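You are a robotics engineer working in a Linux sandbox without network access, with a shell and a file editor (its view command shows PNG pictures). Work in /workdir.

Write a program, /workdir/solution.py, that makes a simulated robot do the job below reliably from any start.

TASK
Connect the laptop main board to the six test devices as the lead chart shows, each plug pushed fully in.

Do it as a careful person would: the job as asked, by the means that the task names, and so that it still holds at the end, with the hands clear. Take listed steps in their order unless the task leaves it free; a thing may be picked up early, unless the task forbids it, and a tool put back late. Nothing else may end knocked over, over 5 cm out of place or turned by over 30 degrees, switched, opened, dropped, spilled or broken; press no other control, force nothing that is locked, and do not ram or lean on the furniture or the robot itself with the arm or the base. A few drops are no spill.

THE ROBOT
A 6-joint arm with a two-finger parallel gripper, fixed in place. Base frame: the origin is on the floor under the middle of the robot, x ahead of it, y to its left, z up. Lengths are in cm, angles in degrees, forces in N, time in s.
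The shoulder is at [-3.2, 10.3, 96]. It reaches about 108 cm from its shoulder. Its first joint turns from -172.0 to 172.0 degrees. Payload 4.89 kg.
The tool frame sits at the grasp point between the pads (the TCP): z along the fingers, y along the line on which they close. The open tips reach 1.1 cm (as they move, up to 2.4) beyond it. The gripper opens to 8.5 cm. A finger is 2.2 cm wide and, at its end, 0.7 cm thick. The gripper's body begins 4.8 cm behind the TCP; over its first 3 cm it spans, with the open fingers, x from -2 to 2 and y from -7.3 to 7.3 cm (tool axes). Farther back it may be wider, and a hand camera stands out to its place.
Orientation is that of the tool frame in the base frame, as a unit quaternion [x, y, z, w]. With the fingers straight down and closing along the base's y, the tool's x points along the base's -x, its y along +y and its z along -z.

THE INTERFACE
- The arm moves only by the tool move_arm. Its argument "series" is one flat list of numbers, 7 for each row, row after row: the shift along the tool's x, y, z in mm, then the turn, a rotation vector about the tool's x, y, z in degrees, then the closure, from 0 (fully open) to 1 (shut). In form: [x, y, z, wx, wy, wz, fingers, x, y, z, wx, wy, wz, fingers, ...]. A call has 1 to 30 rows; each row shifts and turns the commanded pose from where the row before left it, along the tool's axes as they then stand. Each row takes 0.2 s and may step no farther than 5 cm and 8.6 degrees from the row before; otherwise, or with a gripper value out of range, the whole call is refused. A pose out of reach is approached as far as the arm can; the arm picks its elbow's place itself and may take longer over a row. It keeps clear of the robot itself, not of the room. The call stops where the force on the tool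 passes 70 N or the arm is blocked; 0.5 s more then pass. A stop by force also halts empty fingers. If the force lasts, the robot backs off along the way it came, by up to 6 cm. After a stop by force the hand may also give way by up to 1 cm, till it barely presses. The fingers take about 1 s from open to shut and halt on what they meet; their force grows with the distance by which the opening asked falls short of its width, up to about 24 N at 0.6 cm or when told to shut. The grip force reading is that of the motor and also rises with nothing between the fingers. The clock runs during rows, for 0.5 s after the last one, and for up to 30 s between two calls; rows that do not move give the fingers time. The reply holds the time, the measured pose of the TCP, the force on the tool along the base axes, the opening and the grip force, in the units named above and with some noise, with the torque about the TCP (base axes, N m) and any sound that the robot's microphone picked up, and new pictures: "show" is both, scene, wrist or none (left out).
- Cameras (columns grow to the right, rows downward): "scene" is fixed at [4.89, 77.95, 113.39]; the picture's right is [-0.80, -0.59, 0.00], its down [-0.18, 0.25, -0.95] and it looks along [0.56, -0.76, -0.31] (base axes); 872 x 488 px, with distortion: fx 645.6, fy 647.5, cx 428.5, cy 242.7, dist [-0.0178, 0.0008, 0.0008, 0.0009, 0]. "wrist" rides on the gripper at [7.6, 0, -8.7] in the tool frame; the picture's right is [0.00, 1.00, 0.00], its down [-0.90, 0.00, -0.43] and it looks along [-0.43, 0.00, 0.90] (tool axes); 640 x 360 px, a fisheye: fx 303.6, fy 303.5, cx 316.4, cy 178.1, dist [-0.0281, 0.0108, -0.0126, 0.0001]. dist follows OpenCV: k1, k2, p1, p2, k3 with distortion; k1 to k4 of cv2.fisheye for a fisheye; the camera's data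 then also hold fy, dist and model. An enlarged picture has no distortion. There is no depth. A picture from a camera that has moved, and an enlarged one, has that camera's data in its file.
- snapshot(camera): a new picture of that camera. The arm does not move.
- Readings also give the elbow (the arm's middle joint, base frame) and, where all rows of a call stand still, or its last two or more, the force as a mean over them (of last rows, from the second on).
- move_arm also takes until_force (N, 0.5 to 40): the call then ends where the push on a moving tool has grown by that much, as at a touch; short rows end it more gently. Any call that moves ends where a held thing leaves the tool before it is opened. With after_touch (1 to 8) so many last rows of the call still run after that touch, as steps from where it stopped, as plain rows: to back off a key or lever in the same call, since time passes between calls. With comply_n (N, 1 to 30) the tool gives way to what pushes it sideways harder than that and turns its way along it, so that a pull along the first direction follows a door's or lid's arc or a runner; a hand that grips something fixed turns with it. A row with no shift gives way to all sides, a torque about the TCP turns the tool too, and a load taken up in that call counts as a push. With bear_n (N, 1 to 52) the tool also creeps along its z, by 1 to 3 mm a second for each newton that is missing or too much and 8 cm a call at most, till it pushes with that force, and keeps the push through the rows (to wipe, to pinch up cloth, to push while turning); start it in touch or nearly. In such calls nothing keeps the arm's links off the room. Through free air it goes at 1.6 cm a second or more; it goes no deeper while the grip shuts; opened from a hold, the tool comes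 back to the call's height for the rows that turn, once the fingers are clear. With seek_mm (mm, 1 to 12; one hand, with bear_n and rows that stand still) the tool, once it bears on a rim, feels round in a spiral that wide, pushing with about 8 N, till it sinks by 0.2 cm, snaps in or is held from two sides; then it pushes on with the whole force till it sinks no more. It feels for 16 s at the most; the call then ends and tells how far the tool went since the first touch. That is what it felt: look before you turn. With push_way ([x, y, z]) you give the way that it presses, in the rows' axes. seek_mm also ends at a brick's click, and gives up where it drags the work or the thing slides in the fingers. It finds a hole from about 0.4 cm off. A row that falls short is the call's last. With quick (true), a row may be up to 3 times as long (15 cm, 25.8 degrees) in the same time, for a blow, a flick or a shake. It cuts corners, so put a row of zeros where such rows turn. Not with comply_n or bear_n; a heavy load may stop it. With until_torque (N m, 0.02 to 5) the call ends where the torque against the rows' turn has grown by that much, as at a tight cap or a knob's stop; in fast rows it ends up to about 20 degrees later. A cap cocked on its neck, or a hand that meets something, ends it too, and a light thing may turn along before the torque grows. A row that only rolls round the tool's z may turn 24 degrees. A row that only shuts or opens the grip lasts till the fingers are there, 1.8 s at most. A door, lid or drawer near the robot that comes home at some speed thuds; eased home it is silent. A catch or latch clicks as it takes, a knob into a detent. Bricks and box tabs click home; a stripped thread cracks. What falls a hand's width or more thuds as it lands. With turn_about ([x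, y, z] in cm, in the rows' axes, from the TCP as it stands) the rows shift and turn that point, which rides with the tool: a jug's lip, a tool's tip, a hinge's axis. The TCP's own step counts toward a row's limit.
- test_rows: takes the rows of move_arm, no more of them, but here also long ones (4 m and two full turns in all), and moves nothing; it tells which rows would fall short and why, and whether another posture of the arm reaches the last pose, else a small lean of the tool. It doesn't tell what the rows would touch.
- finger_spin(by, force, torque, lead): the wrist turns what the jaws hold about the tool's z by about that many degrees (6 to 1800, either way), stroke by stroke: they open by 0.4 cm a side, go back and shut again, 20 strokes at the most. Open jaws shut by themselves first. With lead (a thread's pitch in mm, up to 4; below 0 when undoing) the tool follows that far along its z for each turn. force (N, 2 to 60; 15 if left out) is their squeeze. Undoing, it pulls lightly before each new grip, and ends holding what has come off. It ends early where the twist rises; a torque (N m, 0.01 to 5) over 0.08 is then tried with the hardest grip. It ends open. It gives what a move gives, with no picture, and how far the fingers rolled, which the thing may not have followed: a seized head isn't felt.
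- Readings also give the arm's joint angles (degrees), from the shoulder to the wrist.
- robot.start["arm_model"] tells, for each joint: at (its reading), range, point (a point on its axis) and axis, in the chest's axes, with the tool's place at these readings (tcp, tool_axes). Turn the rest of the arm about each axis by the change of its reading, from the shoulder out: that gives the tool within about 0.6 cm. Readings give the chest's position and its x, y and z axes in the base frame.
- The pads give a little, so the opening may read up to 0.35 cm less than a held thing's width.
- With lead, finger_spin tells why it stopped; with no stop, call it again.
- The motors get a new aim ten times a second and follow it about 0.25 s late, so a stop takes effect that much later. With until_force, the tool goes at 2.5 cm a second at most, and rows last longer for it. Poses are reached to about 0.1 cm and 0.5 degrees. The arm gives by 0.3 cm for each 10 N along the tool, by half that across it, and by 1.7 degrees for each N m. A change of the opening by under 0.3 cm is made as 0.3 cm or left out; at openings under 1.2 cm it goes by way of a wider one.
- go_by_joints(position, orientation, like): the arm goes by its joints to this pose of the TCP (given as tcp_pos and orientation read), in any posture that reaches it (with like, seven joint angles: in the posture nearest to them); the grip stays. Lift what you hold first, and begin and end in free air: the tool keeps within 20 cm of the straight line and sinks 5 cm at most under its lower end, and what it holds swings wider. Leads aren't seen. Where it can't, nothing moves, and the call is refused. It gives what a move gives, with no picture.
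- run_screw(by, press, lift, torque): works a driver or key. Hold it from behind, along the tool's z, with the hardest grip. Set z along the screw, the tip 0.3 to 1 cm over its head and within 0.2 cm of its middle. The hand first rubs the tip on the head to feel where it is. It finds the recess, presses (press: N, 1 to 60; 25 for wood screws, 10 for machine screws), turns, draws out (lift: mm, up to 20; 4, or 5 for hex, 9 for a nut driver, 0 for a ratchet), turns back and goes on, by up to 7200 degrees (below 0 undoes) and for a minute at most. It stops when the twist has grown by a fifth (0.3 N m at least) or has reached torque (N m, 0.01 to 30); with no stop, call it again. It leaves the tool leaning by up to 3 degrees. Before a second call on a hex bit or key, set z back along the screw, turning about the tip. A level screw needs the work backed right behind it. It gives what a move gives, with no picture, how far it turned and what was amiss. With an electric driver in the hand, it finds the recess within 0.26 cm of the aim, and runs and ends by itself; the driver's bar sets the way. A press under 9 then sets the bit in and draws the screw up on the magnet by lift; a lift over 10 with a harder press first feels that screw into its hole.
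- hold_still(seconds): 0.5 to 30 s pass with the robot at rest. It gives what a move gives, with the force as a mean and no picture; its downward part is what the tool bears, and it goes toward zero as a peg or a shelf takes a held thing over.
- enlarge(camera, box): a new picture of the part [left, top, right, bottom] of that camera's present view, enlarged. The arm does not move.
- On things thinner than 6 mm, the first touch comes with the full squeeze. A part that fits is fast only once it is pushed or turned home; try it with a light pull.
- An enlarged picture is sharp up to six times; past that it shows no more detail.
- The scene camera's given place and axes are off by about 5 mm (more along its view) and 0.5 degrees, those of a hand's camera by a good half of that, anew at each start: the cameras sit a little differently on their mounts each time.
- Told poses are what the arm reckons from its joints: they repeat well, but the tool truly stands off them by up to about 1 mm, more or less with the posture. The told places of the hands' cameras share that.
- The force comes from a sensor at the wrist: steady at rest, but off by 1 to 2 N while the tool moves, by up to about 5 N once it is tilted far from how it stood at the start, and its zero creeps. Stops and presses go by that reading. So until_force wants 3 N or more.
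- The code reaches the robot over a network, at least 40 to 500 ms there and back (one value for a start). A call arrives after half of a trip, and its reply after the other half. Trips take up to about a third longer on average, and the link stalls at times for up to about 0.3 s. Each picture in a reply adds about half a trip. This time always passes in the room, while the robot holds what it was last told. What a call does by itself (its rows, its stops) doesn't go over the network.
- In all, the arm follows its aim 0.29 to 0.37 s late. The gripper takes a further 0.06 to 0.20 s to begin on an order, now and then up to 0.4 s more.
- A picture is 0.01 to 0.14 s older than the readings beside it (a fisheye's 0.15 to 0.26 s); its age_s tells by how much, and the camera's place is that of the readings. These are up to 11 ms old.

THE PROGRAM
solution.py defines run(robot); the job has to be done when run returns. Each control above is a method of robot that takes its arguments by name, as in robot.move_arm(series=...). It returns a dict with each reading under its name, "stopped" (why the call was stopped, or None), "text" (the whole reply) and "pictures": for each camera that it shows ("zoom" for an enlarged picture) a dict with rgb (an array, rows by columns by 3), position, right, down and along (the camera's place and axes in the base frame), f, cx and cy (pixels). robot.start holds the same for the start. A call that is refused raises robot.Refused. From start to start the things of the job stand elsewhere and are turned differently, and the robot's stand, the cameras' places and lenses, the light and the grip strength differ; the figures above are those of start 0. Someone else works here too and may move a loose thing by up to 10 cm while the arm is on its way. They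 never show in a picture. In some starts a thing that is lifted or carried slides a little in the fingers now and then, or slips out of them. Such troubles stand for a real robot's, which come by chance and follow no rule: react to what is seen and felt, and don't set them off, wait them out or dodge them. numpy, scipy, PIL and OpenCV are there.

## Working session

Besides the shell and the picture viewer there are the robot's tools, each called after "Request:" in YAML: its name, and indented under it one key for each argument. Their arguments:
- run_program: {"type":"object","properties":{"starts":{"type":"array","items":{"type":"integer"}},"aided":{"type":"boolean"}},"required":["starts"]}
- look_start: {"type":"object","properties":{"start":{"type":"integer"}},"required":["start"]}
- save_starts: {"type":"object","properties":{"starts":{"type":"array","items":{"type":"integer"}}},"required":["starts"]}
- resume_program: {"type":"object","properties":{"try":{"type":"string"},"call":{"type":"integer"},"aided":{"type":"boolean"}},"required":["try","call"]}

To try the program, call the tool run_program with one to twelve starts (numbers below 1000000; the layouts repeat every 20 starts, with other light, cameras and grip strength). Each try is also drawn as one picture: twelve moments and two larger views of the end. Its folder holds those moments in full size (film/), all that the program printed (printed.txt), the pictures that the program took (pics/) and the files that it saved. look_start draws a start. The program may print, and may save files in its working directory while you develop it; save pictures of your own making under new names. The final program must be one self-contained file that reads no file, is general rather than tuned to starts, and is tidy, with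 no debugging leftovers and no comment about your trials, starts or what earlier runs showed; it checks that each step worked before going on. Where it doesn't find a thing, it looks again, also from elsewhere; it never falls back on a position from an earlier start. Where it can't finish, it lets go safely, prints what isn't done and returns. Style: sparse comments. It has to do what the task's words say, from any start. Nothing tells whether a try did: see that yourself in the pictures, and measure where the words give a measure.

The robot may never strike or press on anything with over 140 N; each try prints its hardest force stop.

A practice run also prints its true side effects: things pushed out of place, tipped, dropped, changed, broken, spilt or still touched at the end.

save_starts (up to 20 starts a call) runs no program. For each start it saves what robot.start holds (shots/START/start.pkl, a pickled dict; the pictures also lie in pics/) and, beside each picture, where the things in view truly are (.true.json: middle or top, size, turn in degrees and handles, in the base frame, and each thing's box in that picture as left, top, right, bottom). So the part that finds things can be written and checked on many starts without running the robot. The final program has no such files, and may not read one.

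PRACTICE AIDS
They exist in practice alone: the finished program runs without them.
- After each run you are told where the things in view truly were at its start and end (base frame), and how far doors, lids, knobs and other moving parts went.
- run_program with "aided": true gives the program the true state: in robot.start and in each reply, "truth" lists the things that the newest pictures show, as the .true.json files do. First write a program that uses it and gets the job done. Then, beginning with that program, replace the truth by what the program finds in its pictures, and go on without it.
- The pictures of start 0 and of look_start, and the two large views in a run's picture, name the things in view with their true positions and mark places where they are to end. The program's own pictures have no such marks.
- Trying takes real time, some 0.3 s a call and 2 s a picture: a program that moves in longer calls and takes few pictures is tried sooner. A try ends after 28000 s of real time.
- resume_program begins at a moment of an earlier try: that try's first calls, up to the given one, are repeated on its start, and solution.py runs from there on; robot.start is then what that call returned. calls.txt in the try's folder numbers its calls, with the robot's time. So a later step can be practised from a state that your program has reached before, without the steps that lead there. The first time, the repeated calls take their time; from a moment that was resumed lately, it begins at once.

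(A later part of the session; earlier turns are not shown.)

Request:
run_program:
  starts: [40,45,49,53,55,56,57,59,62,69,74,94]

```text
start 40: the program ran to its end; ended at 858 s after 466 calls; force stops 0; side effects: none; picture: runs/017_start40/film.png
truly, at the start (base frame, cm): red test lead middle [56.0, 22.9, 74.3]; red plug middle [62.2, 18.6, 74.5], turned -92.0 degrees; red plug middle [62.5, 26.6, 74.5], turned -92.0 degrees; blue test lead middle [52.1, 23.5, 74.2]; blue plug middle [62.2, 13.1, 74.5], turned -91.0 degrees; blue plug middle [62.6, 33.4, 74.5], turned -91.0 degrees; yellow test lead middle [49.2, 26.8, 74.2]; yellow plug middle [62.1, 9.5, 74.6], turned -94.0 degrees; yellow plug middle [64.5, 42.0, 74.6], turned -94.0 degrees; white test lead middle [45.6, -7.9, 74.2]; white plug middle [62.6, 5.3, 74.4], turned -102.0 degrees; white plug middle [56.0, -26.7, 74.4], turned -102.0 degrees; orange test lead middle [53.6, -8.4, 74.2]; orange plug middle [65.6, -0.5, 74.4], turned -101.0 degrees; orange plug middle [61.6, -20.4, 74.4], turned -101.0 degrees; green test lead middle [49.1, -5.8, 74.6]
truly, at the end (base frame, cm): red test lead middle [61.3, 20.2, 77.3]; red plug middle [67.7, 16.2, 77.6], turned -90.0 degrees; red plug middle [67.7, 24.2, 77.7], turned -90.0 degrees; blue test lead middle [57.6, 22.7, 75.6]; blue plug middle [67.7, 12.6, 77.6], turned -90.0 degrees; blue plug middle [67.7, 32.9, 77.6], turned -90.0 degrees; yellow test lead middle [53.6, 25.8, 75.1]; yellow plug middle [67.9, 9.0, 77.6], turned -90.0 degrees; yellow plug middle [67.9, 41.6, 77.6], turned -90.0 degrees; white test lead middle [53.7, -10.2, 75.3]; white plug middle [67.7, 5.4, 77.6], turned -90.0 degrees; white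 plug middle [67.6, -27.2, 77.6], turned -90.0 degrees; orange test lead middle [57.6, -8.3, 75.6]; orange plug middle [67.5, 1.8, 77.6], turned -90.0 degrees; orange plug middle [67.5, -18.5, 77.6], turned -90.0 degrees; green test lead middle [61.4, -5.8, 77.3]
tries [1, 1, 1, 1, 1, 1, 1, 1, 1, 1, 1, 1]
All twelve plugs are in.

start 45: the program ran to its end; ended at 651 s after 468 calls; force stops 0; side effects: none; picture: runs/017_start45/film.png
truly, at the start (base frame, cm): red test lead middle [62.1, 38.4, 74.3]; red plug middle [68.4, 34.4, 74.5], turned -90.0 degrees; red plug middle [68.4, 42.4, 74.5], turned -90.0 degrees; blue test lead middle [54.4, 36.7, 74.2]; blue plug middle [65.5, 27.5, 74.5], turned -85.0 degrees; blue plug middle [63.9, 47.7, 74.5], turned -85.0 degrees; yellow test lead middle [54.5, 37.8, 74.2]; yellow plug middle [69.7, 22.4, 74.6], turned -86.0 degrees; yellow plug middle [67.5, 55.0, 74.6], turned -86.0 degrees; white test lead middle [51.1, 2.8, 74.2]; white plug middle [63.1, 20.6, 74.4], turned -84.0 degrees; white plug middle [66.8, -11.8, 74.4], turned -84.0 degrees; orange test lead middle [53.2, 6.1, 74.2]; orange plug middle [62.5, 17.1, 74.4], turned -85.0 degrees; orange plug middle [64.3, -3.1, 74.4], turned -85.0 degrees; green test lead middle [59.3, 2.6, 74.3]
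truly, at the end (base frame, cm): red test lead middle [66.3, 35.2, 77.3]; red plug middle [72.7, 31.2, 77.6], turned -90.0 degrees; red plug middle [72.7, 39.2, 77.7], turned -90.0 degrees; blue test lead middle [62.6, 37.7, 75.6]; blue plug middle [72.6, 27.6, 77.6], turned -90.0 degrees; blue plug middle [72.6, 47.9, 77.6], turned -90.0 degrees; yellow test lead middle [58.7, 39.5, 75.1]; yellow plug middle [72.9, 24.0, 77.6], turned -90.0 degrees; yellow plug middle [72.9, 56.6, 77.6], turned -90.0 degrees; white test lead middle [58.6, 4.3, 75.3]; white plug middle [72.7, 20.4, 77.6], turned -90.0 degrees; white plug middle [72.7, -12.2, 77.6], turned -90.0 degrees; orange test lead middle [62.6, 6.7, 75.6]; orange plug middle [72.5, 16.8, 77.6], turned -90.0 degrees; orange plug middle [72.5, -3.5, 77.6], turned -90.0 degrees; green test lead middle [66.4, 9.2, 77.3]
tries [1, 1, 1, 1, 1, 1, 1, 1, 1, 1, 1, 1]
All twelve plugs are in.

start 49: the program ran to its end; ended at 658 s after 466 calls; force stops 0; side effects: none; picture: runs/017_start49/film.png
truly, at the start (base frame, cm): red test lead middle [64.1, 28.0, 74.3]; red plug middle [71.9, 27.3, 74.5], turned -58.0 degrees; red plug middle [67.7, 34.0, 74.5], turned -58.0 degrees; blue test lead middle [57.2, 36.1, 74.2]; blue plug middle [65.4, 24.2, 74.5], turned -101.0 degrees; blue plug middle [69.3, 44.1, 74.5], turned -101.0 degrees; yellow test lead middle [56.2, 34.6, 74.2]; yellow plug middle [72.2, 20.0, 74.6], turned -83.0 degrees; yellow plug middle [68.4, 52.4, 74.6], turned -83.0 degrees; white test lead middle [52.1, 1.3, 73.4]; white plug middle [68.0, 15.5, 74.4], turned -98.0 degrees; white plug middle [63.7, -16.8, 74.4], turned -98.0 degrees; orange test lead middle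 [61.7, -2.1, 74.2]; orange plug middle [69.1, 10.2, 74.4], turned -76.0 degrees; orange plug middle [74.1, -9.4, 74.4], turned -76.0 degrees; green test lead middle [64.7, 0.1, 74.3]
truly, at the end (base frame, cm): red test lead middle [71.4, 30.8, 77.4]; red plug middle [77.7, 26.2, 77.6], turned -90.0 degrees; red plug middle [77.7, 34.2, 77.7], turned -90.0 degrees; blue test lead middle [67.6, 32.7, 75.6]; blue plug middle [77.6, 42.9, 77.6], turned -90.0 degrees; yellow test lead middle [63.6, 34.6, 75.1]; yellow plug middle [77.9, 19.0, 77.6], turned -90.0 degrees; yellow plug middle [77.8, 51.6, 77.6], turned -90.0 degrees; white test lead middle [63.7, -0.2, 75.3]; white plug middle [77.7, 15.4, 77.6], turned -90.0 degrees; white plug middle [77.7, -17.2, 77.6], turned -90.0 degrees; orange test lead middle [67.6, 1.7, 75.6]; orange plug middle [77.5, 11.8, 77.6], turned -90.0 degrees; orange plug middle [77.5, -8.5, 77.6], turned -90.0 degrees; green test lead middle [71.4, 4.2, 77.3]; green plug middle [77.9, 8.2, 77.6], turned -90.0 degrees
tries [1, 1, 1, 1, 1, 1, 1, 1, 1, 1, 1, 1]
All twelve plugs are in.

start 53: the program ran to its end; ended at 708 s after 503 calls; force stops 0; side effects: none; picture: runs/017_start53/film.png
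truly, at the start (base frame, cm): red test lead middle [65.9, 36.9, 74.3]; red plug middle [70.3, 30.9, 74.5], turned -111.0 degrees; red plug middle [73.2, 38.3, 74.5], turned -111.0 degrees; blue test lead middle [61.9, 32.7, 74.2]; blue plug middle [72.2, 22.6, 74.5], turned -90.0 degrees; blue plug middle [72.2, 42.9, 74.5], turned -90.0 degrees; yellow test lead middle [59.7, 32.5, 74.2]; yellow plug middle [74.3, 16.6, 74.6], turned -87.0 degrees; yellow plug middle [73.3, 49.2, 74.6], turned -88.0 degrees; white test lead middle [52.5, 0.0, 73.1]; white plug middle [64.7, 18.9, 74.5], turned -78.0 degrees; white plug middle [67.4, -15.2, 74.4], turned -86.0 degrees; orange test lead middle [58.6, 5.9, 74.2]; orange plug middle [72.0, 11.1, 74.4], turned -114.0 degrees; orange plug middle [63.9, -7.5, 74.4], turned -113.0 degrees; green test lead middle [58.3, 5.4, 74.3]
truly, at the end (base frame, cm): red test lead middle [71.4, 30.2, 77.3]; red plug middle [77.7, 26.2, 77.6], turned -90.0 degrees; red plug middle [77.7, 34.2, 77.6], turned -90.0 degrees; blue test lead middle [67.6, 32.7, 75.6]; blue plug middle [77.7, 22.6, 77.6], turned -90.0 degrees; blue plug middle [77.7, 42.9, 77.6], turned -90.0 degrees; yellow test lead middle [63.9, 34.0, 75.2]; yellow plug middle [77.9, 19.0, 77.6], turned -90.0 degrees; yellow plug middle [77.9, 51.6, 77.6], turned -90.0 degrees; white test lead middle [63.6, -0.7, 75.2]; white plug middle [77.7, 15.4, 77.6], turned -90.0 degrees; white plug middle [77.6, -17.3, 77.6], turned -90.0 degrees; orange test lead middle [67.6, 1.7, 75.6]; orange plug middle [77.5, 11.8, 77.6], turned -90.0 degrees; orange plug middle [77.5, -8.5, 77.6], turned -90.0 degrees; green test lead middle [71.4, 4.2, 77.3]
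tries [1, 1, 3, 1, 1, 1, 1, 1, 1, 1, 1, 1]
All twelve plugs are in.

start 55: the program ran to its end; ended at 683 s after 474 calls; force stops 0; side effects: none; picture: runs/017_start55/film.png
truly, at the start (base frame, cm): red test lead middle [72.5, 30.0, 74.3]; red plug middle [79.9, 28.4, 74.5], turned -69.0 degrees; red plug middle [77.1, 35.9, 74.5], turned -69.0 degrees; blue test lead middle [65.0, 33.0, 74.2]; blue plug middle [74.2, 21.9, 74.6], turned -96.0 degrees; blue plug middle [76.2, 42.1, 74.5], turned -96.0 degrees; yellow test lead middle [68.8, 41.1, 74.4]; yellow plug middle [81.3, 21.1, 74.6], turned -87.0 degrees; yellow plug middle [79.6, 53.7, 74.6], turned -87.0 degrees; white test lead middle [68.2, -0.9, 74.2]; white plug middle [82.1, 15.4, 74.4], turned -90.0 degrees; white plug middle [82.1, -17.2, 74.4], turned -90.0 degrees; orange test lead middle [73.4, 1.8, 74.2]; orange plug middle [86.2, 8.3, 74.4], turned -108.0 degrees; orange plug middle [80.0, -11.0, 74.4], turned -108.0 degrees; green test lead middle [73.9, 0.8, 74.3]
truly, at the end (base frame, cm): red test lead middle [81.3, 30.2, 77.4]; red plug middle [87.7, 26.2, 77.6], turned -90.0 degrees; red plug middle [87.7, 34.2, 77.7], turned -90.0 degrees; blue test lead middle [77.5, 32.8, 75.6]; blue plug middle [87.6, 22.6, 77.6], turned -90.0 degrees; blue plug middle [87.6, 42.9, 77.6], turned -90.0 degrees; yellow test lead middle [75.8, 39.2, 75.5]; yellow plug middle [87.9, 19.0, 77.6], turned -90.0 degrees; yellow plug middle [87.9, 51.6, 77.6], turned -90.0 degrees; white test lead middle [73.6, -0.8, 75.2]; white plug middle [87.7, 15.4, 77.6], turned -90.0 degrees; white plug middle [87.7, -17.2, 77.6], turned -90.0 degrees; orange test lead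 middle [77.6, 1.7, 75.6]; orange plug middle [87.5, 11.8, 77.6], turned -90.0 degrees; orange plug middle [87.5, -8.5, 77.6], turned -90.0 degrees; green test lead middle [81.4, 4.2, 77.4]
tries [1, 1, 1, 1, 1, 1, 1, 1, 1, 1, 1, 1]
All twelve plugs are in.

start 56: the program ran to its end; ended at 688 s after 470 calls; force stops 0; side effects: none; picture: runs/017_start56/film.png
truly, at the start (base frame, cm): red test lead middle [59.1, 34.9, 74.3]; red plug middle [65.2, 30.5, 74.5], turned -93.0 degrees; red plug middle [65.7, 38.5, 74.5], turned -93.0 degrees; blue test lead middle [52.2, 43.4, 74.3]; blue plug middle [55.8, 29.1, 74.6], turned -125.0 degrees; blue plug middle [66.1, 46.5, 74.5], turned -122.0 degrees; yellow test lead middle [54.3, 41.4, 74.3]; yellow plug middle [70.5, 27.0, 74.6], turned -82.0 degrees; yellow plug middle [65.8, 59.2, 74.6], turned -80.0 degrees; white test lead middle [48.3, 3.2, 73.6]; white plug middle [61.8, 19.9, 74.4], turned -88.0 degrees; white plug middle [62.8, -12.7, 74.4], turned -88.0 degrees; orange test lead middle [57.7, 9.5, 74.2]; orange plug middle [70.0, 18.0, 74.4], turned -102.0 degrees; orange plug middle [65.7, -1.8, 74.4], turned -102.0 degrees; green test lead middle [57.4, 10.3, 74.3]
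truly, at the end (base frame, cm): red test lead middle [66.4, 35.2, 77.3]; red plug middle [72.7, 31.2, 77.6], turned -90.0 degrees; red plug middle [72.7, 39.2, 77.7], turned -90.0 degrees; blue test lead middle [62.4, 37.9, 75.7]; blue plug middle [72.7, 27.6, 77.6], turned -90.0 degrees; blue plug middle [72.7, 47.9, 77.6], turned -90.0 degrees; yellow test lead middle [60.2, 38.7, 75.2]; yellow plug middle [72.9, 24.0, 77.6], turned -90.0 degrees; yellow plug middle [72.9, 56.6, 77.6], turned -90.0 degrees; white test lead middle [58.6, 4.3, 75.2]; white plug middle [72.7, 20.4, 77.6], turned -90.0 degrees; white plug middle [72.6, -12.2, 77.6], turned -90.0 degrees; orange test lead middle [62.5, 6.0, 75.6]; orange plug middle [72.5, 16.8, 77.6], turned -90.0 degrees; orange plug middle [72.5, -3.5, 77.6], turned -90.0 degrees; green test lead middle [66.4, 9.2, 77.3]
tries [1, 1, 1, 1, 1, 1, 1, 1, 1, 1, 1, 1]
All twelve plugs are in.

start 57: the program ran to its end; ended at 668 s after 474 calls; force stops 0; side effects: none; picture: runs/017_start57/film.png
truly, at the start (base frame, cm): red test lead middle [74.0, 18.2, 74.3]; red plug middle [81.4, 16.9, 74.5], turned -68.0 degrees; red plug middle [78.4, 24.3, 74.5], turned -68.0 degrees; blue test lead middle [69.5, 22.3, 74.2]; blue plug middle [80.2, 12.5, 74.5], turned -88.0 degrees; blue plug middle [79.5, 32.8, 74.5], turned -88.0 degrees; yellow test lead middle [53.5, 18.8, 71.6]; yellow plug middle [67.6, 4.0, 74.8], turned -82.0 degrees; yellow plug middle [65.5, 36.5, 74.7], turned -86.0 degrees; white test lead middle [53.3, -5.0, 71.7]; white plug middle [67.5, 10.9, 74.5], turned -89.0 degrees; white plug middle [65.7, -21.7, 74.5], turned -92.0 degrees; orange test lead middle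 [65.1, -4.1, 74.2]; orange plug middle [80.1, 0.4, 74.4], turned -124.0 degrees; orange plug middle [68.8, -16.4, 74.4], turned -124.0 degrees; green test lead middle [73.0, -7.7, 74.3]
truly, at the end (base frame, cm): red test lead middle [76.3, 20.2, 77.4]; red plug middle [82.7, 16.2, 77.6], turned -90.0 degrees; red plug middle [82.6, 24.2, 77.7], turned -90.0 degrees; blue test lead middle [72.6, 22.7, 75.6]; blue plug middle [82.7, 12.6, 77.6], turned -90.0 degrees; blue plug middle [82.7, 32.9, 77.6], turned -90.0 degrees; yellow test lead middle [68.7, 24.4, 75.2]; yellow plug middle [82.9, 9.0, 77.6], turned -90.0 degrees; yellow plug middle [82.9, 41.6, 77.6], turned -90.0 degrees; white test lead middle [68.8, -11.3, 75.2]; white plug middle [82.7, 5.4, 77.6], turned -90.0 degrees; white plug middle [82.6, -27.3, 77.6], turned -90.0 degrees; orange test lead middle [72.8, -10.2, 75.7]; orange plug middle [82.5, 1.8, 77.6], turned -90.0 degrees; orange plug middle [82.5, -18.5, 77.6], turned -90.0 degrees; green test lead middle [76.4, -5.8, 77.3]
tries [1, 1, 1, 1, 1, 1, 1, 1, 1, 1, 1, 1]
All twelve plugs are in.

start 59: the program ran to its end; ended at 653 s after 468 calls; force stops 0; side effects: none; picture: runs/017_start59/film.png
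truly, at the start (base frame, cm): red test lead middle [78.1, 25.6, 74.3]; red plug middle [85.4, 23.8, 74.5], turned -71.0 degrees; red plug middle [82.8, 31.4, 74.5], turned -71.0 degrees; blue test lead middle [69.2, 26.9, 74.2]; blue plug middle [80.4, 17.8, 74.5], turned -85.0 degrees; blue plug middle [78.5, 38.0, 74.5], turned -85.0 degrees; yellow test lead middle [61.9, 29.5, 73.0]; yellow plug middle [75.1, 12.6, 74.6], turned -92.0 degrees; yellow plug middle [76.5, 45.2, 74.6], turned -92.0 degrees; white test lead middle [70.8, -4.8, 74.2]; white plug middle [86.2, 10.1, 74.4], turned -95.0 degrees; white plug middle [83.2, -22.3, 74.4], turned -95.0 degrees; orange test lead middle [73.8, -5.9, 74.2]; orange plug middle [84.5, 3.8, 74.4], turned -93.0 degrees; orange plug middle [83.5, -16.5, 74.4], turned -93.0 degrees; green test lead middle [70.2, 0.7, 74.6]
truly, at the end (base frame, cm): red test lead middle [81.3, 25.2, 77.3]; red plug middle [87.7, 21.2, 77.6], turned -90.0 degrees; red plug middle [87.7, 29.2, 77.7], turned -90.0 degrees; blue test lead middle [77.6, 27.7, 75.6]; blue plug middle [87.6, 17.6, 77.6], turned -90.0 degrees; blue plug middle [87.6, 37.9, 77.6], turned -90.0 degrees; yellow test lead middle [73.6, 29.7, 75.1]; yellow plug middle [87.8, 14.0, 77.6], turned -90.0 degrees; yellow plug middle [87.9, 46.6, 77.6], turned -90.0 degrees; white test lead middle [73.7, -5.2, 75.2]; white plug middle [87.7, 10.4, 77.6], turned -90.0 degrees; white plug middle [87.7, -22.2, 77.6], turned -90.0 degrees; orange test lead middle [77.6, -3.3, 75.6]; orange plug middle [87.5, 6.8, 77.6], turned -90.0 degrees; orange plug middle [87.5, -13.5, 77.6], turned -90.0 degrees; green test lead middle [81.4, -0.8, 77.2]
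tries [1, 1, 1, 1, 1, 1, 1, 1, 1, 1, 1, 1]
All twelve plugs are in.

start 62: the program ran to its end; ended at 657 s after 487 calls; force stops 0; side effects: none; picture: runs/017_start62/film.png
truly, at the start (base frame, cm): red test lead middle [60.2, 26.0, 74.3]; red plug middle [65.1, 20.4, 74.5], turned -107.0 degrees; red plug middle [67.4, 28.0, 74.5], turned -107.0 degrees; blue test lead middle [51.7, 27.1, 74.2]; blue plug middle [58.0, 14.1, 74.5], turned -114.0 degrees; blue plug middle [65.0, 32.8, 74.5], turned -110.0 degrees; yellow test lead middle [53.7, 23.1, 74.4]; yellow plug middle [71.2, 9.4, 74.6], turned -81.0 degrees; yellow plug middle [64.2, 41.2, 74.6], turned -77.0 degrees; white test lead middle [50.8, -13.0, 74.2]; white plug middle [62.3, 5.1, 74.4], turned -82.0 degrees; white plug middle [67.0, -27.1, 74.4], turned -82.0 degrees; orange test lead middle [56.4, -8.7, 74.2]; orange plug middle [66.4, 1.7, 74.4], turned -89.0 degrees; orange plug middle [66.8, -18.6, 74.4], turned -89.0 degrees; green test lead middle [63.8, 2.4, 74.7]
truly, at the end (base frame, cm): red test lead middle [66.3, 20.2, 77.4]; red plug middle [72.7, 16.2, 77.6], turned -90.0 degrees; red plug middle [72.6, 24.2, 77.7], turned -90.0 degrees; blue test lead middle [62.6, 22.7, 75.6]; blue plug middle [72.6, 12.6, 77.6], turned -90.0 degrees; blue plug middle [72.6, 32.9, 77.6], turned -90.0 degrees; yellow test lead middle [58.7, 24.5, 75.1]; yellow plug middle [72.8, 9.0, 77.6], turned -90.0 degrees; yellow plug middle [72.9, 41.6, 77.6], turned -90.0 degrees; white test lead middle [58.6, -11.3, 75.2]; white plug middle [72.7, 5.4, 77.6], turned -90.0 degrees; white plug middle [72.7, -27.2, 77.6], turned -90.0 degrees; orange test lead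 middle [62.6, -8.3, 75.6]; orange plug middle [72.5, 1.8, 77.6], turned -90.0 degrees; orange plug middle [72.5, -18.5, 77.6], turned -90.0 degrees; green test lead middle [66.4, -5.7, 77.7]
tries [1, 1, 1, 1, 1, 1, 1, 1, 2, 1, 1, 1]
All twelve plugs are in.

start 69: the program ran to its end; ended at 708 s after 474 calls; force stops 0; side effects: none; picture: runs/017_start69/film.png
truly, at the start (base frame, cm): red test lead middle [64.1, 28.0, 74.3]; red plug middle [71.9, 27.3, 74.5], turned -58.0 degrees; red plug middle [67.7, 34.0, 74.5], turned -58.0 degrees; blue test lead middle [57.2, 36.1, 74.2]; blue plug middle [65.4, 24.2, 74.5], turned -101.0 degrees; blue plug middle [69.3, 44.1, 74.5], turned -101.0 degrees; yellow test lead middle [56.2, 34.6, 74.2]; yellow plug middle [72.2, 20.0, 74.6], turned -83.0 degrees; yellow plug middle [68.4, 52.4, 74.6], turned -83.0 degrees; white test lead middle [52.1, 1.3, 73.4]; white plug middle [68.0, 15.5, 74.4], turned -98.0 degrees; white plug middle [63.7, -16.8, 74.4], turned -98.0 degrees; orange test lead middle [61.7, -2.1, 74.2]; orange plug middle [69.1, 10.2, 74.4], turned -76.0 degrees; orange plug middle [74.1, -9.4, 74.4], turned -76.0 degrees; green test lead middle [64.7, 0.1, 74.3]
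truly, at the end (base frame, cm): red test lead middle [71.4, 30.9, 77.2]; red plug middle [77.7, 26.2, 77.6], turned -90.0 degrees; red plug middle [77.7, 34.2, 77.6], turned -90.0 degrees; blue test lead middle [67.6, 32.7, 75.6]; blue plug middle [77.6, 22.6, 77.7], turned -90.0 degrees; blue plug middle [77.6, 42.9, 77.6], turned -90.0 degrees; yellow test lead middle [63.7, 34.6, 75.1]; yellow plug middle [77.9, 19.0, 77.6], turned -90.0 degrees; yellow plug middle [77.9, 51.6, 77.6], turned -90.0 degrees; white test lead middle [63.7, -0.2, 75.3]; white plug middle [77.7, 15.4, 77.6], turned -90.0 degrees; white plug middle [77.7, -17.2, 77.6], turned -90.0 degrees; orange test lead middle [67.6, 1.7, 75.6]; orange plug middle [77.5, 11.8, 77.6], turned -90.0 degrees; orange plug middle [77.5, -8.5, 77.6], turned -90.0 degrees; green test lead middle [71.4, 4.2, 77.3]
tries [1, 1, 1, 1, 1, 1, 1, 1, 1, 1, 1, 1]
All twelve plugs are in.

start 74: the program ran to its end; ended at 667 s after 481 calls; force stops 0; side effects: none; picture: runs/017_start74/film.png
truly, at the start (base frame, cm): red test lead middle [57.4, 26.5, 74.3]; red plug middle [64.6, 24.6, 74.5], turned -72.0 degrees; red plug middle [62.2, 32.2, 74.5], turned -72.0 degrees; blue test lead middle [46.2, 32.5, 74.2]; blue plug middle [56.4, 21.8, 74.5], turned -96.0 degrees; blue plug middle [56.7, 42.0, 74.5], turned -94.0 degrees; yellow test lead middle [46.7, 27.2, 74.3]; yellow plug middle [65.1, 15.9, 74.6], turned -72.0 degrees; yellow plug middle [55.6, 47.1, 74.6], turned -70.0 degrees; white test lead middle [45.8, -1.5, 74.3]; white plug middle [58.7, 15.5, 74.4], turned -91.0 degrees; white plug middle [60.3, -17.4, 74.4], turned -87.0 degrees; orange test lead middle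 [47.6, 1.6, 74.2]; orange plug middle [58.5, 11.0, 74.4], turned -94.0 degrees; orange plug middle [57.1, -9.2, 74.4], turned -94.0 degrees; green test lead middle [56.8, 7.9, 74.3]
truly, at the end (base frame, cm): red test lead middle [61.3, 30.2, 77.5]; red plug middle [67.7, 26.2, 77.6], turned -90.0 degrees; red plug middle [67.6, 34.2, 77.7], turned -90.0 degrees; blue test lead middle [57.6, 32.6, 75.6]; blue plug middle [67.7, 22.6, 77.6], turned -90.0 degrees; blue plug middle [67.7, 42.9, 77.6], turned -90.0 degrees; yellow test lead middle [54.7, 31.8, 75.2]; yellow plug middle [67.8, 18.9, 77.6], turned -89.0 degrees; yellow plug middle [67.9, 51.6, 77.6], turned -90.0 degrees; white test lead middle [53.8, -0.1, 75.2]; white plug middle [67.7, 15.4, 77.6], turned -90.0 degrees; white plug middle [67.6, -17.2, 77.6], turned -90.0 degrees; orange test lead middle [57.6, 1.6, 75.6]; orange plug middle [67.5, 11.8, 77.6], turned -90.0 degrees; orange plug middle [67.5, -8.5, 77.6], turned -90.0 degrees; green test lead middle [61.5, 3.3, 77.3]
tries [1, 1, 1, 1, 1, 1, 1, 1, 1, 1, 1, 1]
All twelve plugs are in.

start 94: the program ran to its end; ended at 636 s after 468 calls; force stops 0; side effects: none; picture: runs/017_start94/film.png
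truly, at the start (base frame, cm): red test lead middle [57.4, 26.5, 74.3]; red plug middle [64.6, 24.6, 74.5], turned -72.0 degrees; red plug middle [62.2, 32.2, 74.5], turned -72.0 degrees; blue test lead middle [46.2, 32.5, 74.2]; blue plug middle [56.4, 21.8, 74.5], turned -96.0 degrees; blue plug middle [56.7, 42.0, 74.5], turned -94.0 degrees; yellow test lead middle [46.7, 27.2, 74.3]; yellow plug middle [65.1, 15.9, 74.6], turned -72.0 degrees; yellow plug middle [55.6, 47.1, 74.6], turned -70.0 degrees; white test lead middle [45.8, -1.5, 74.3]; white plug middle [58.7, 15.5, 74.4], turned -91.0 degrees; white plug middle [60.3, -17.4, 74.4], turned -87.0 degrees; orange test lead middle [47.6, 1.6, 74.2]; orange plug middle [58.5, 11.0, 74.4], turned -94.0 degrees; orange plug middle [57.1, -9.2, 74.4], turned -94.0 degrees; green test lead middle [56.8, 7.9, 74.3]
truly, at the end (base frame, cm): red test lead middle [61.4, 30.2, 77.4]; red plug middle [67.7, 26.2, 77.6], turned -90.0 degrees; red plug middle [67.7, 34.2, 77.7], turned -90.0 degrees; blue test lead middle [57.6, 32.6, 75.6]; blue plug middle [67.7, 22.6, 77.6], turned -90.0 degrees; blue plug middle [67.7, 42.9, 77.6], turned -90.0 degrees; yellow test lead middle [54.7, 31.9, 75.2]; yellow plug middle [67.8, 19.0, 77.6], turned -90.0 degrees; yellow plug middle [67.9, 51.6, 77.6], turned -90.0 degrees; white test lead middle [53.7, -0.1, 75.3]; white plug middle [67.7, 15.4, 77.6], turned -90.0 degrees; white plug middle [67.6, -17.2, 77.6], turned -90.0 degrees; orange test lead middle [57.6, 1.7, 75.6]; orange plug middle [67.5, 11.8, 77.6], turned -90.0 degrees; orange plug middle [67.5, -8.5, 77.6], turned -90.0 degrees; green test lead middle [61.5, 3.3, 77.3]
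tries [1, 1, 1, 1, 1, 1, 1, 1, 1, 1, 1, 1]
All twelve plugs are in.
```

```bash
cd /workdir && python3 dev/events.py runs/017_start* | head -80; wc -l dev/p*.py solution.py
```

```text
## runs/017_start40 mount [ 0.02 -0.13  0.3 ] 0.79 [11 socket looks 12
## runs/017_start45 mount [ 0.01 -0.18 -0.09] 0.81 [16 socket looks 12
## runs/017_start49 mount [-0.35 -0.09 -0.05] 0.77 [15 socket looks 12
VIDEO blue t 244.30
      forces [25.74  1.86  2.67]
DISK DOCK white t 591.40
      in hand [-0.   -0.01  0.03][ 0.1 -0.9 -0.2] 0.77 d108_hand
## runs/017_start53 mount [ 0.07 -0.2  -0.36] 0.85 [13 socket looks 12
USB white t 297.20
      0 pushes
        room [ 0.67 -0.45  0.5   0.5 ] [0.
      at grip [ 0.44 -0.01  0.08][-0.1  0.5  0.2] 0.71 d059_grip
      snagged? 0.30
      put down [63.   14.87 74.41][-0.2 -0.   0. ]
      STOP stopped in row 2: the force on the tool changed by as much as was asked; the commanded pose now
USB white t 326.70
      0 pushes
      inspect [64.2  15.23 74.41][-0.2 -0.   0. ] -> [63.61 15.15 74.93][-0.8 -3.7 11.1] 0.60 d063_look d064_look offer [63.5, 15.18]
        room [0.44 0.   0.5  0.5 ] [0.   0
      at grip [-0.18  0.05  0.08][ 0.   0.1 -0. ] 0.37 d065_grip
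      put down [63.01 18.14 74.41][-0.2 -0.   0. ]
      STOP stopped in row 2: the force on the tool changed by as much as was asked; the commanded pose now
## runs/017_start55 mount [-0.06 -0.12  0.31] 0.67 [98 socket looks 12
NETWORK yellow t 258.60
      inspect [81.07 20.7  74.68][23.9 -0.   0. ] -> [80.83 20.6  74.78][21.9 -6.2 -0.5] 1.00 d049_look d050_look offer [81.12, 20.65]
NETWORK HUB yellow t 614.60
      approach (20, np.float64(-0.0))
      snagged? 0.06
## runs/017_start56 mount [-0.07  0.1  -0.16] 0.75 [14 socket looks 12
VIDEO blue t 306.70
        room [0.59 0.   0.5  0.25] [0.   0
      down [-0.02  0.06  0.2 ] [-2.6  1.4  5.3] 3.00
      grip 2.01 34.90 [-2.87 -1.33  6.5 ]
DISK DOCK white t 460.70
      snagged? 0.07
      in hand [ 0.05  0.02 -0.02][ 0.1  1.  -0.1] 0.77 d084_hand
## runs/017_start57 mount [-0.05  0.15  0.52] 0.77 [14 socket looks 12
NETWORK yellow t 200.50
      inspect [67.56  3.98 74.58][ 7.8 -0.   0. ] -> [67.36  3.92 74.65][  7.2  -0.5 -10.4] 0.98 d041_look d042_look offer [67.31, 3.88]
USB white t 250.80
        room [ 0.12 -0.45  0.25  0.5 ] [0.
BENCH SUPPLY red t 349.00
      inspect [78.28 24.3  74.48][17.8 -0.   0. ] -> [78.08 24.25 74.7 ][17.2  2.   0. ] 0.61 d065_look d066_look offer [78.28, 24.2]
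      forces [24.76  2.86  3.84]
## runs/017_start59 mount [ 0.01  0.06 -0.01] 0.73 [16 socket looks 12
VIDEO blue t 96.60
      in hand [ 0.04  0.02 -0.08][ 0.2  4.7 -0.3] 1.00 d028_hand
      slid [-0.02  0.02  0.09]
## runs/017_start62 mount [ 0.13 -0.17  0.1 ] 0.83 [15 socket looks 12
TEST SPEAKER green t 558.40
      0 pushes
      approach (20, np.float64(-20.0))
      down [ 0.02 -0.05  0.03] [-2.1 -3.9  2.8] 3.44
      grip 0.92 31.10 [-4.21 -1.31  2.84]
      at grip [-0.36 -0.02  0.  ][-0.  0.  0.] 0.82 d107_grip
      put down [ 66.98 -10.49  74.42][-0. -0.  0.]
## runs/017_start69 mount [-0.16  0.1  -0.48] 0.80 [14 socket looks 12
VIDEO blue t 263.40
        room [0.11 0.   0.5  0.5 ] [0.11 0
      slid [-0.26  0.   -0.08]
## runs/017_start74 mount [0.09 0.16 0.  ] 0.62 [124.  mount [0.09 0.19 0.01] 0.61 [124.  mount [0.08 0.18 0.02] 0.65 [124.  socket looks 12
USB white t 295.40
        room [0.18 0.   0.25 0.5 ] [0.35 0
      down [-0.03  0.04  0.25] [-2.1 -0.6  6.4] 2.59
      grip 1.60 28.80 [-1.27  2.3   7.84]
      at grip [ 0.34 -0.01 -0.04][ 0.3  4.8 -0.3] 0.97 d061_grip
      slid [-0.28 -0.02 -0.05]
BENCH SUPPLY red t 348.40
      inspect [64.68 34.46 74.5 ][14.1 -0.   0. ] -> [64.61 34.46 74.67][14.2  2.8 -0. ] 0.66 d067_look d068_look offer [64.73, 34.42]
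## runs/017_start94 mount [-0.12  0.01  0.48] 0.74 [14 socket looks 12
USB white t 282.90
        room [0.18 0.   0.25 0.5 ] [0.33 0
      STOP stopped in row 4: the force on the tool changed by as much as was asked; the commanded pose now
      down [-0.    0.01  0.28] [ 0.2 -0.5  2.9] 2.60
      at grip [ 0.12 -0.01  0.14][ 0.1  4.4 -0.2] 0.96 d059_grip
      in hand [ 0.24 -0.01  0.06][-0.   5.3 -0. ] 1.00 d060_hand
      slid [-0.24 -0.01 -0.  ]
BENCH SUPPLY red t 427.90
      inspect [64.72 34.51 74.5 ][14. -0.  0.] -> [64.6  34.49 74.65][14.1  1.9 -0. ] 0.65 d081_look d082_look offer [64.67, 34.46]
   223 dev/p1_vision.py
   278 dev/p2_find.py
    90 dev/p3_arm.py
   500 dev/p4_job.py
  1123 solution.py
  2214 total
```

```bash
cd /workdir && cat dev/p1_vision.py
```

```text
"""Connect the laptop main board to the six test devices as the lead chart shows."""
from dataclasses import dataclass, replace
from itertools import product

import cv2
import numpy as np
from scipy.spatial.transform import Rotation

UP = np.array([0.0, 0.0, 1.0])


@dataclass(frozen=True)
class Lead:
    """One row of the lead chart, with the sizes (cm) of its plugs and sockets."""
    colour: str
    port: str
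    device: str
    hue: float
    saturation: float
    width: float
    height: float
    nose: float
    round: bool
    hole: tuple


CHART = [
    Lead('red', 'POWER', 'BENCH SUPPLY', -2, 0.6, 1.1, 1.1, 0.95, True, (0.65, 0.65)),
    Lead('blue', 'VIDEO', 'TEST MONITOR', 224, 0.62, 2.0, 1.1, 0.9, False, (1.52, 0.57)),
    Lead('yellow', 'NETWORK', 'NETWORK HUB', 51, 0.6, 1.4, 1.3, 1.3, False, (1.3, 0.9)),
    Lead('white', 'USB', 'DISK DOCK', None, 0, 1.6, 0.9, 0.9, False, (1.33, 0.57)),
    Lead('orange', 'TYPE C', 'LOAD TESTER', 24, 0.6, 1.3, 0.8, 0.65, False, (0.96, 0.36)),
    Lead('green', 'AUDIO', 'TEST SPEAKER', 148, 0.42, 0.9, 0.9, 1.4, True, (0.43, 0.43)),
]
BODY, BOOT, CABLE = 2.8, 0.8, 0.4
PORT_PITCH, PORT_HEIGHT = 3.6, 3.6
# Colour bar under a socket: width, height, distance below the socket.
BOARD_BAR, DEVICE_BAR = (2.79, 0.645, 2.765), (4.68, 0.605, 2.08)
BENCH_GUESS = 74.0


# ---------------------------------------------------------------- geometry

def turn(yaw=0.0, pitch=0.0, roll=0.0):
    """Axes of a thing whose x points ahead; a positive pitch raises its x."""
    return Rotation.from_euler('ZYX', [yaw, -pitch, roll], degrees=True).as_matrix()


def angles(R):
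    yaw, pitch, roll = Rotation.from_matrix(R).as_euler('ZYX', degrees=True)
    return yaw, -pitch, roll


def between(A, B):
    return np.degrees(Rotation.from_matrix(A.T @ B).magnitude())


def hand(R, lean):
    """Tool axes that straddle a thing with axes R, the fingers leaning ahead."""
    return R @ turn(pitch=lean) @ np.diag([-1.0, 1.0, -1.0])


@dataclass
class Pose:
    p: np.ndarray
    R: np.ndarray

    def __call__(self, local):
        return self.p + np.asarray(local) @ self.R.T

    def local(self, world):
        return (np.asarray(world) - self.p) @ self.R

    def __mul__(self, other):
        return Pose(self(other.p), self.R @ other.R)

    def inverse(self):
        return Pose(-self.p @ self.R, self.R.T)

    def nudged(self, step):
        return Pose(self(step[:3]), self.R @ Rotation.from_rotvec(step[3:], degrees=True).as_matrix())

    def settled(self, z, eye):
        """Slid to a height that it nearly has, along the line of sight, where a picture tells least."""
        sight = self.p - eye
        return Pose(self.p + sight * (z - self.p[2]) / sight[2], self.R) if abs(z - self.p[2]) < 0.28 else self


# ---------------------------------------------------------------- pictures

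class View:
    """A picture with its camera; colours are scaled so that the bench is grey."""

    def __init__(self, picture, mount=(0, 0, 0), balance=(1, 1, 1)):
        self.data = picture
        self.axes = np.array([picture['right'], picture['down'], picture['along']], float)
        self.origin = np.array(picture['position'], float) + np.asarray(mount) @ self.axes
        self.rgb = picture['rgb'].astype(np.float32) / np.float32(balance)
        self.balance = balance  #D

    def project(self, points):
        c = self.data
        x, y, z = np.moveaxis((np.asarray(points, float) - self.origin) @ self.axes.T, -1, 0)
        if c.get('model') == 'fisheye':
            r = np.hypot(x, y) + 1e-9
            t = np.arctan2(r, z)
            scale = t * np.polyval([*c['dist'][3::-1], 1], t * t) / r
            scale = np.where(t < 1.02, scale, 1e3)
        else:
            scale = 1 / np.maximum(z, 1e-3)
        return np.stack([c['cx'] + c['f'] * x * scale, c['cy'] + c.get('fy', c['f']) * y * scale], -1)

    def inside(self, uv, margin=2):
        h, w = self.rgb.shape[:2]
        return (uv > margin).all(-1) & (uv < [w - 1 - margin, h - 1 - margin]).all(-1)

    def sample(self, image, points):
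        return pick(image, self.project(points))


def pick(image, uv):
    grid = np.ascontiguousarray(uv, np.float32).reshape(-1, uv.shape[-2], 2)
    out = cv2.remap(image, grid, None, cv2.INTER_LINEAR, borderMode=cv2.BORDER_CONSTANT)
    return out.reshape(uv.shape[:-1] + image.shape[2:])


def blur(image, sigma):
    return cv2.GaussianBlur(image, (0, 0), sigma)


def ramp(x, low, high):
    return np.clip((x - low) / (high - low), 0, 1).astype(np.float32)


def grid(first, second):
    return np.stack(np.meshgrid(first, second, indexing='ij'), -1)


def chroma(rgb):
    r, g, b = np.moveaxis(rgb, -1, 0)
    return r - (g + b) / 2, 0.866 * (g - b)


def ink(rgb, lead):
    """How strongly each pixel shows the lead's colour; nearly linear across an edge."""
    a, b = chroma(rgb)
    if lead.hue is None:
        return (rgb[..., 2] - np.maximum(np.hypot(a, b) - 0.3 * rgb.max(-1), 0)).astype(np.float32)
    c, s = np.cos(np.radians(lead.hue)), np.sin(np.radians(lead.hue))
    strict = 1.8 if lead.hue < 90 else 0.7
    return np.maximum(a * c + b * s - strict * np.abs(b * c - a * s), 0).astype(np.float32)


def likeness(rgb, lead, ground=1.0):
    """0 to 1 for each pixel: is it the lead's colour? ground is the brightness around."""
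    top = rgb.max(-1)
    a, b = chroma(rgb)
    saturation = np.hypot(a, b) / (top + 0.1)
    if lead.hue is None:
        return ramp(rgb[..., 2] / ground, 1.15, 1.4) * ramp(saturation, 0.42, 0.32)
    off = np.abs((np.degrees(np.arctan2(b, a)) - lead.hue + 180) % 360 - 180)
    spread = 13 if lead.hue < 90 else 28
    return ramp(saturation / lead.saturation, 0.5, 0.75) * ramp(off, 1.2 * spread, 0.8 * spread)


def find_edges(field, uv, normals, reach):
    """Offsets along the normals to where the field falls most steeply, and by how much."""
    steps = np.linspace(-reach - 1, reach + 1, 2 * int(reach) + 3)
    line = uv[:, None] + steps[:, None] * normals[:, None]
    side = normals[:, None, ::-1] * [1, -1]
    profile = sum(pick(field, line + k * side) for k in (-2, 0, 2)) / 3
    fall = profile[:, :-2] - profile[:, 2:]
    near = np.exp(-0.5 * (steps[1:-1] / reach) ** 2)
    k = np.clip(np.argmax(fall * near, 1), 1, fall.shape[1] - 2)
    a, b, c = (fall[np.arange(len(k)), k + j] for j in (-1, 0, 1))
    shift = np.clip(0.5 * (a - c) / np.minimum(a - 2 * b + c, -1e-6), -1, 1)
    return steps[k + 1] + shift * (steps[1] - steps[0]), b


def fit_outline(outline, start, sigma, reaches, prior=None):
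    """Move a pose until its outline lies on the edges in the pictures.

    outline(pose) gives parts (view, field, local points, outward normals in the picture);
    sigma is how far (cm, degrees) the pose may be from the prior.
    Returns the pose and the share of the outline that found its edge."""
    pose, prior = start, prior or start
    stiffness = 1 / np.square(sigma)
    for reach in reaches:
        J, offsets, trust = [], [], []
        for view, field, local, normals in outline(pose):
            uv = view.project(pose(local))
            offset, fall = find_edges(blur(field, max(1.0, reach / 10)), uv, normals, reach)
            strong = ramp(fall / max(np.percentile(fall, 70), 1e-3), 0.1, 0.35) * (fall > 0.004)
            offsets.append(offset)
            trust.append(strong * view.inside(uv))
            J.append(np.stack([((view.project(pose.nudged(step)(local)) - uv) * normals).sum(1) / 0.01
                               for step in 0.01 * np.eye(6)], 1))
        J, offsets, trust = map(np.concatenate, (J, offsets, trust))
        drift = np.r_[pose.local(prior.p), Rotation.from_matrix(pose.R.T @ prior.R).as_rotvec(degrees=True)]
        step, noise = np.zeros(6), max(0.8, reach / 5)
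        for scale in noise * np.array([5, 3, 2, 1.5, 1.5, 1.5]):
            weight = trust / (1 + ((offsets - J @ step) / scale) ** 2) ** 2 * 25 / (len(trust) * noise ** 2)
            step = np.linalg.solve((J.T * weight) @ J + np.diag(stiffness),
                                   (J.T * weight) @ offsets + stiffness * drift)
        pose = pose.nudged(step)
    return pose, float(np.mean(trust * (np.abs(offsets - J @ step) < 2.0)))


def polyline(view, pose, corners, spacing):
    """Points along straight pieces, with the normals to their left in the picture."""
    corners = np.asarray(corners, float)
    points, normals = [], []
    for a, b in zip(corners[:-1], corners[1:]):
        n = max(1, int(np.linalg.norm(b - a) / spacing))
        points.append(a + (np.arange(n)[:, None] + 0.5) / n * (b - a))
        du, dv = np.diff(view.project(pose([a, b])), axis=0)[0]
        normals.append(np.tile([dv, -du], (n, 1)) / max(np.hypot(du, dv), 1e-9))
    return np.concatenate(points), np.concatenate(normals)


def outward(view, pose, points, normals, centre):
    away = view.project(pose(points)) - view.project(pose(centre))
    return normals * np.sign((away * normals).sum(1))[:, None]
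```

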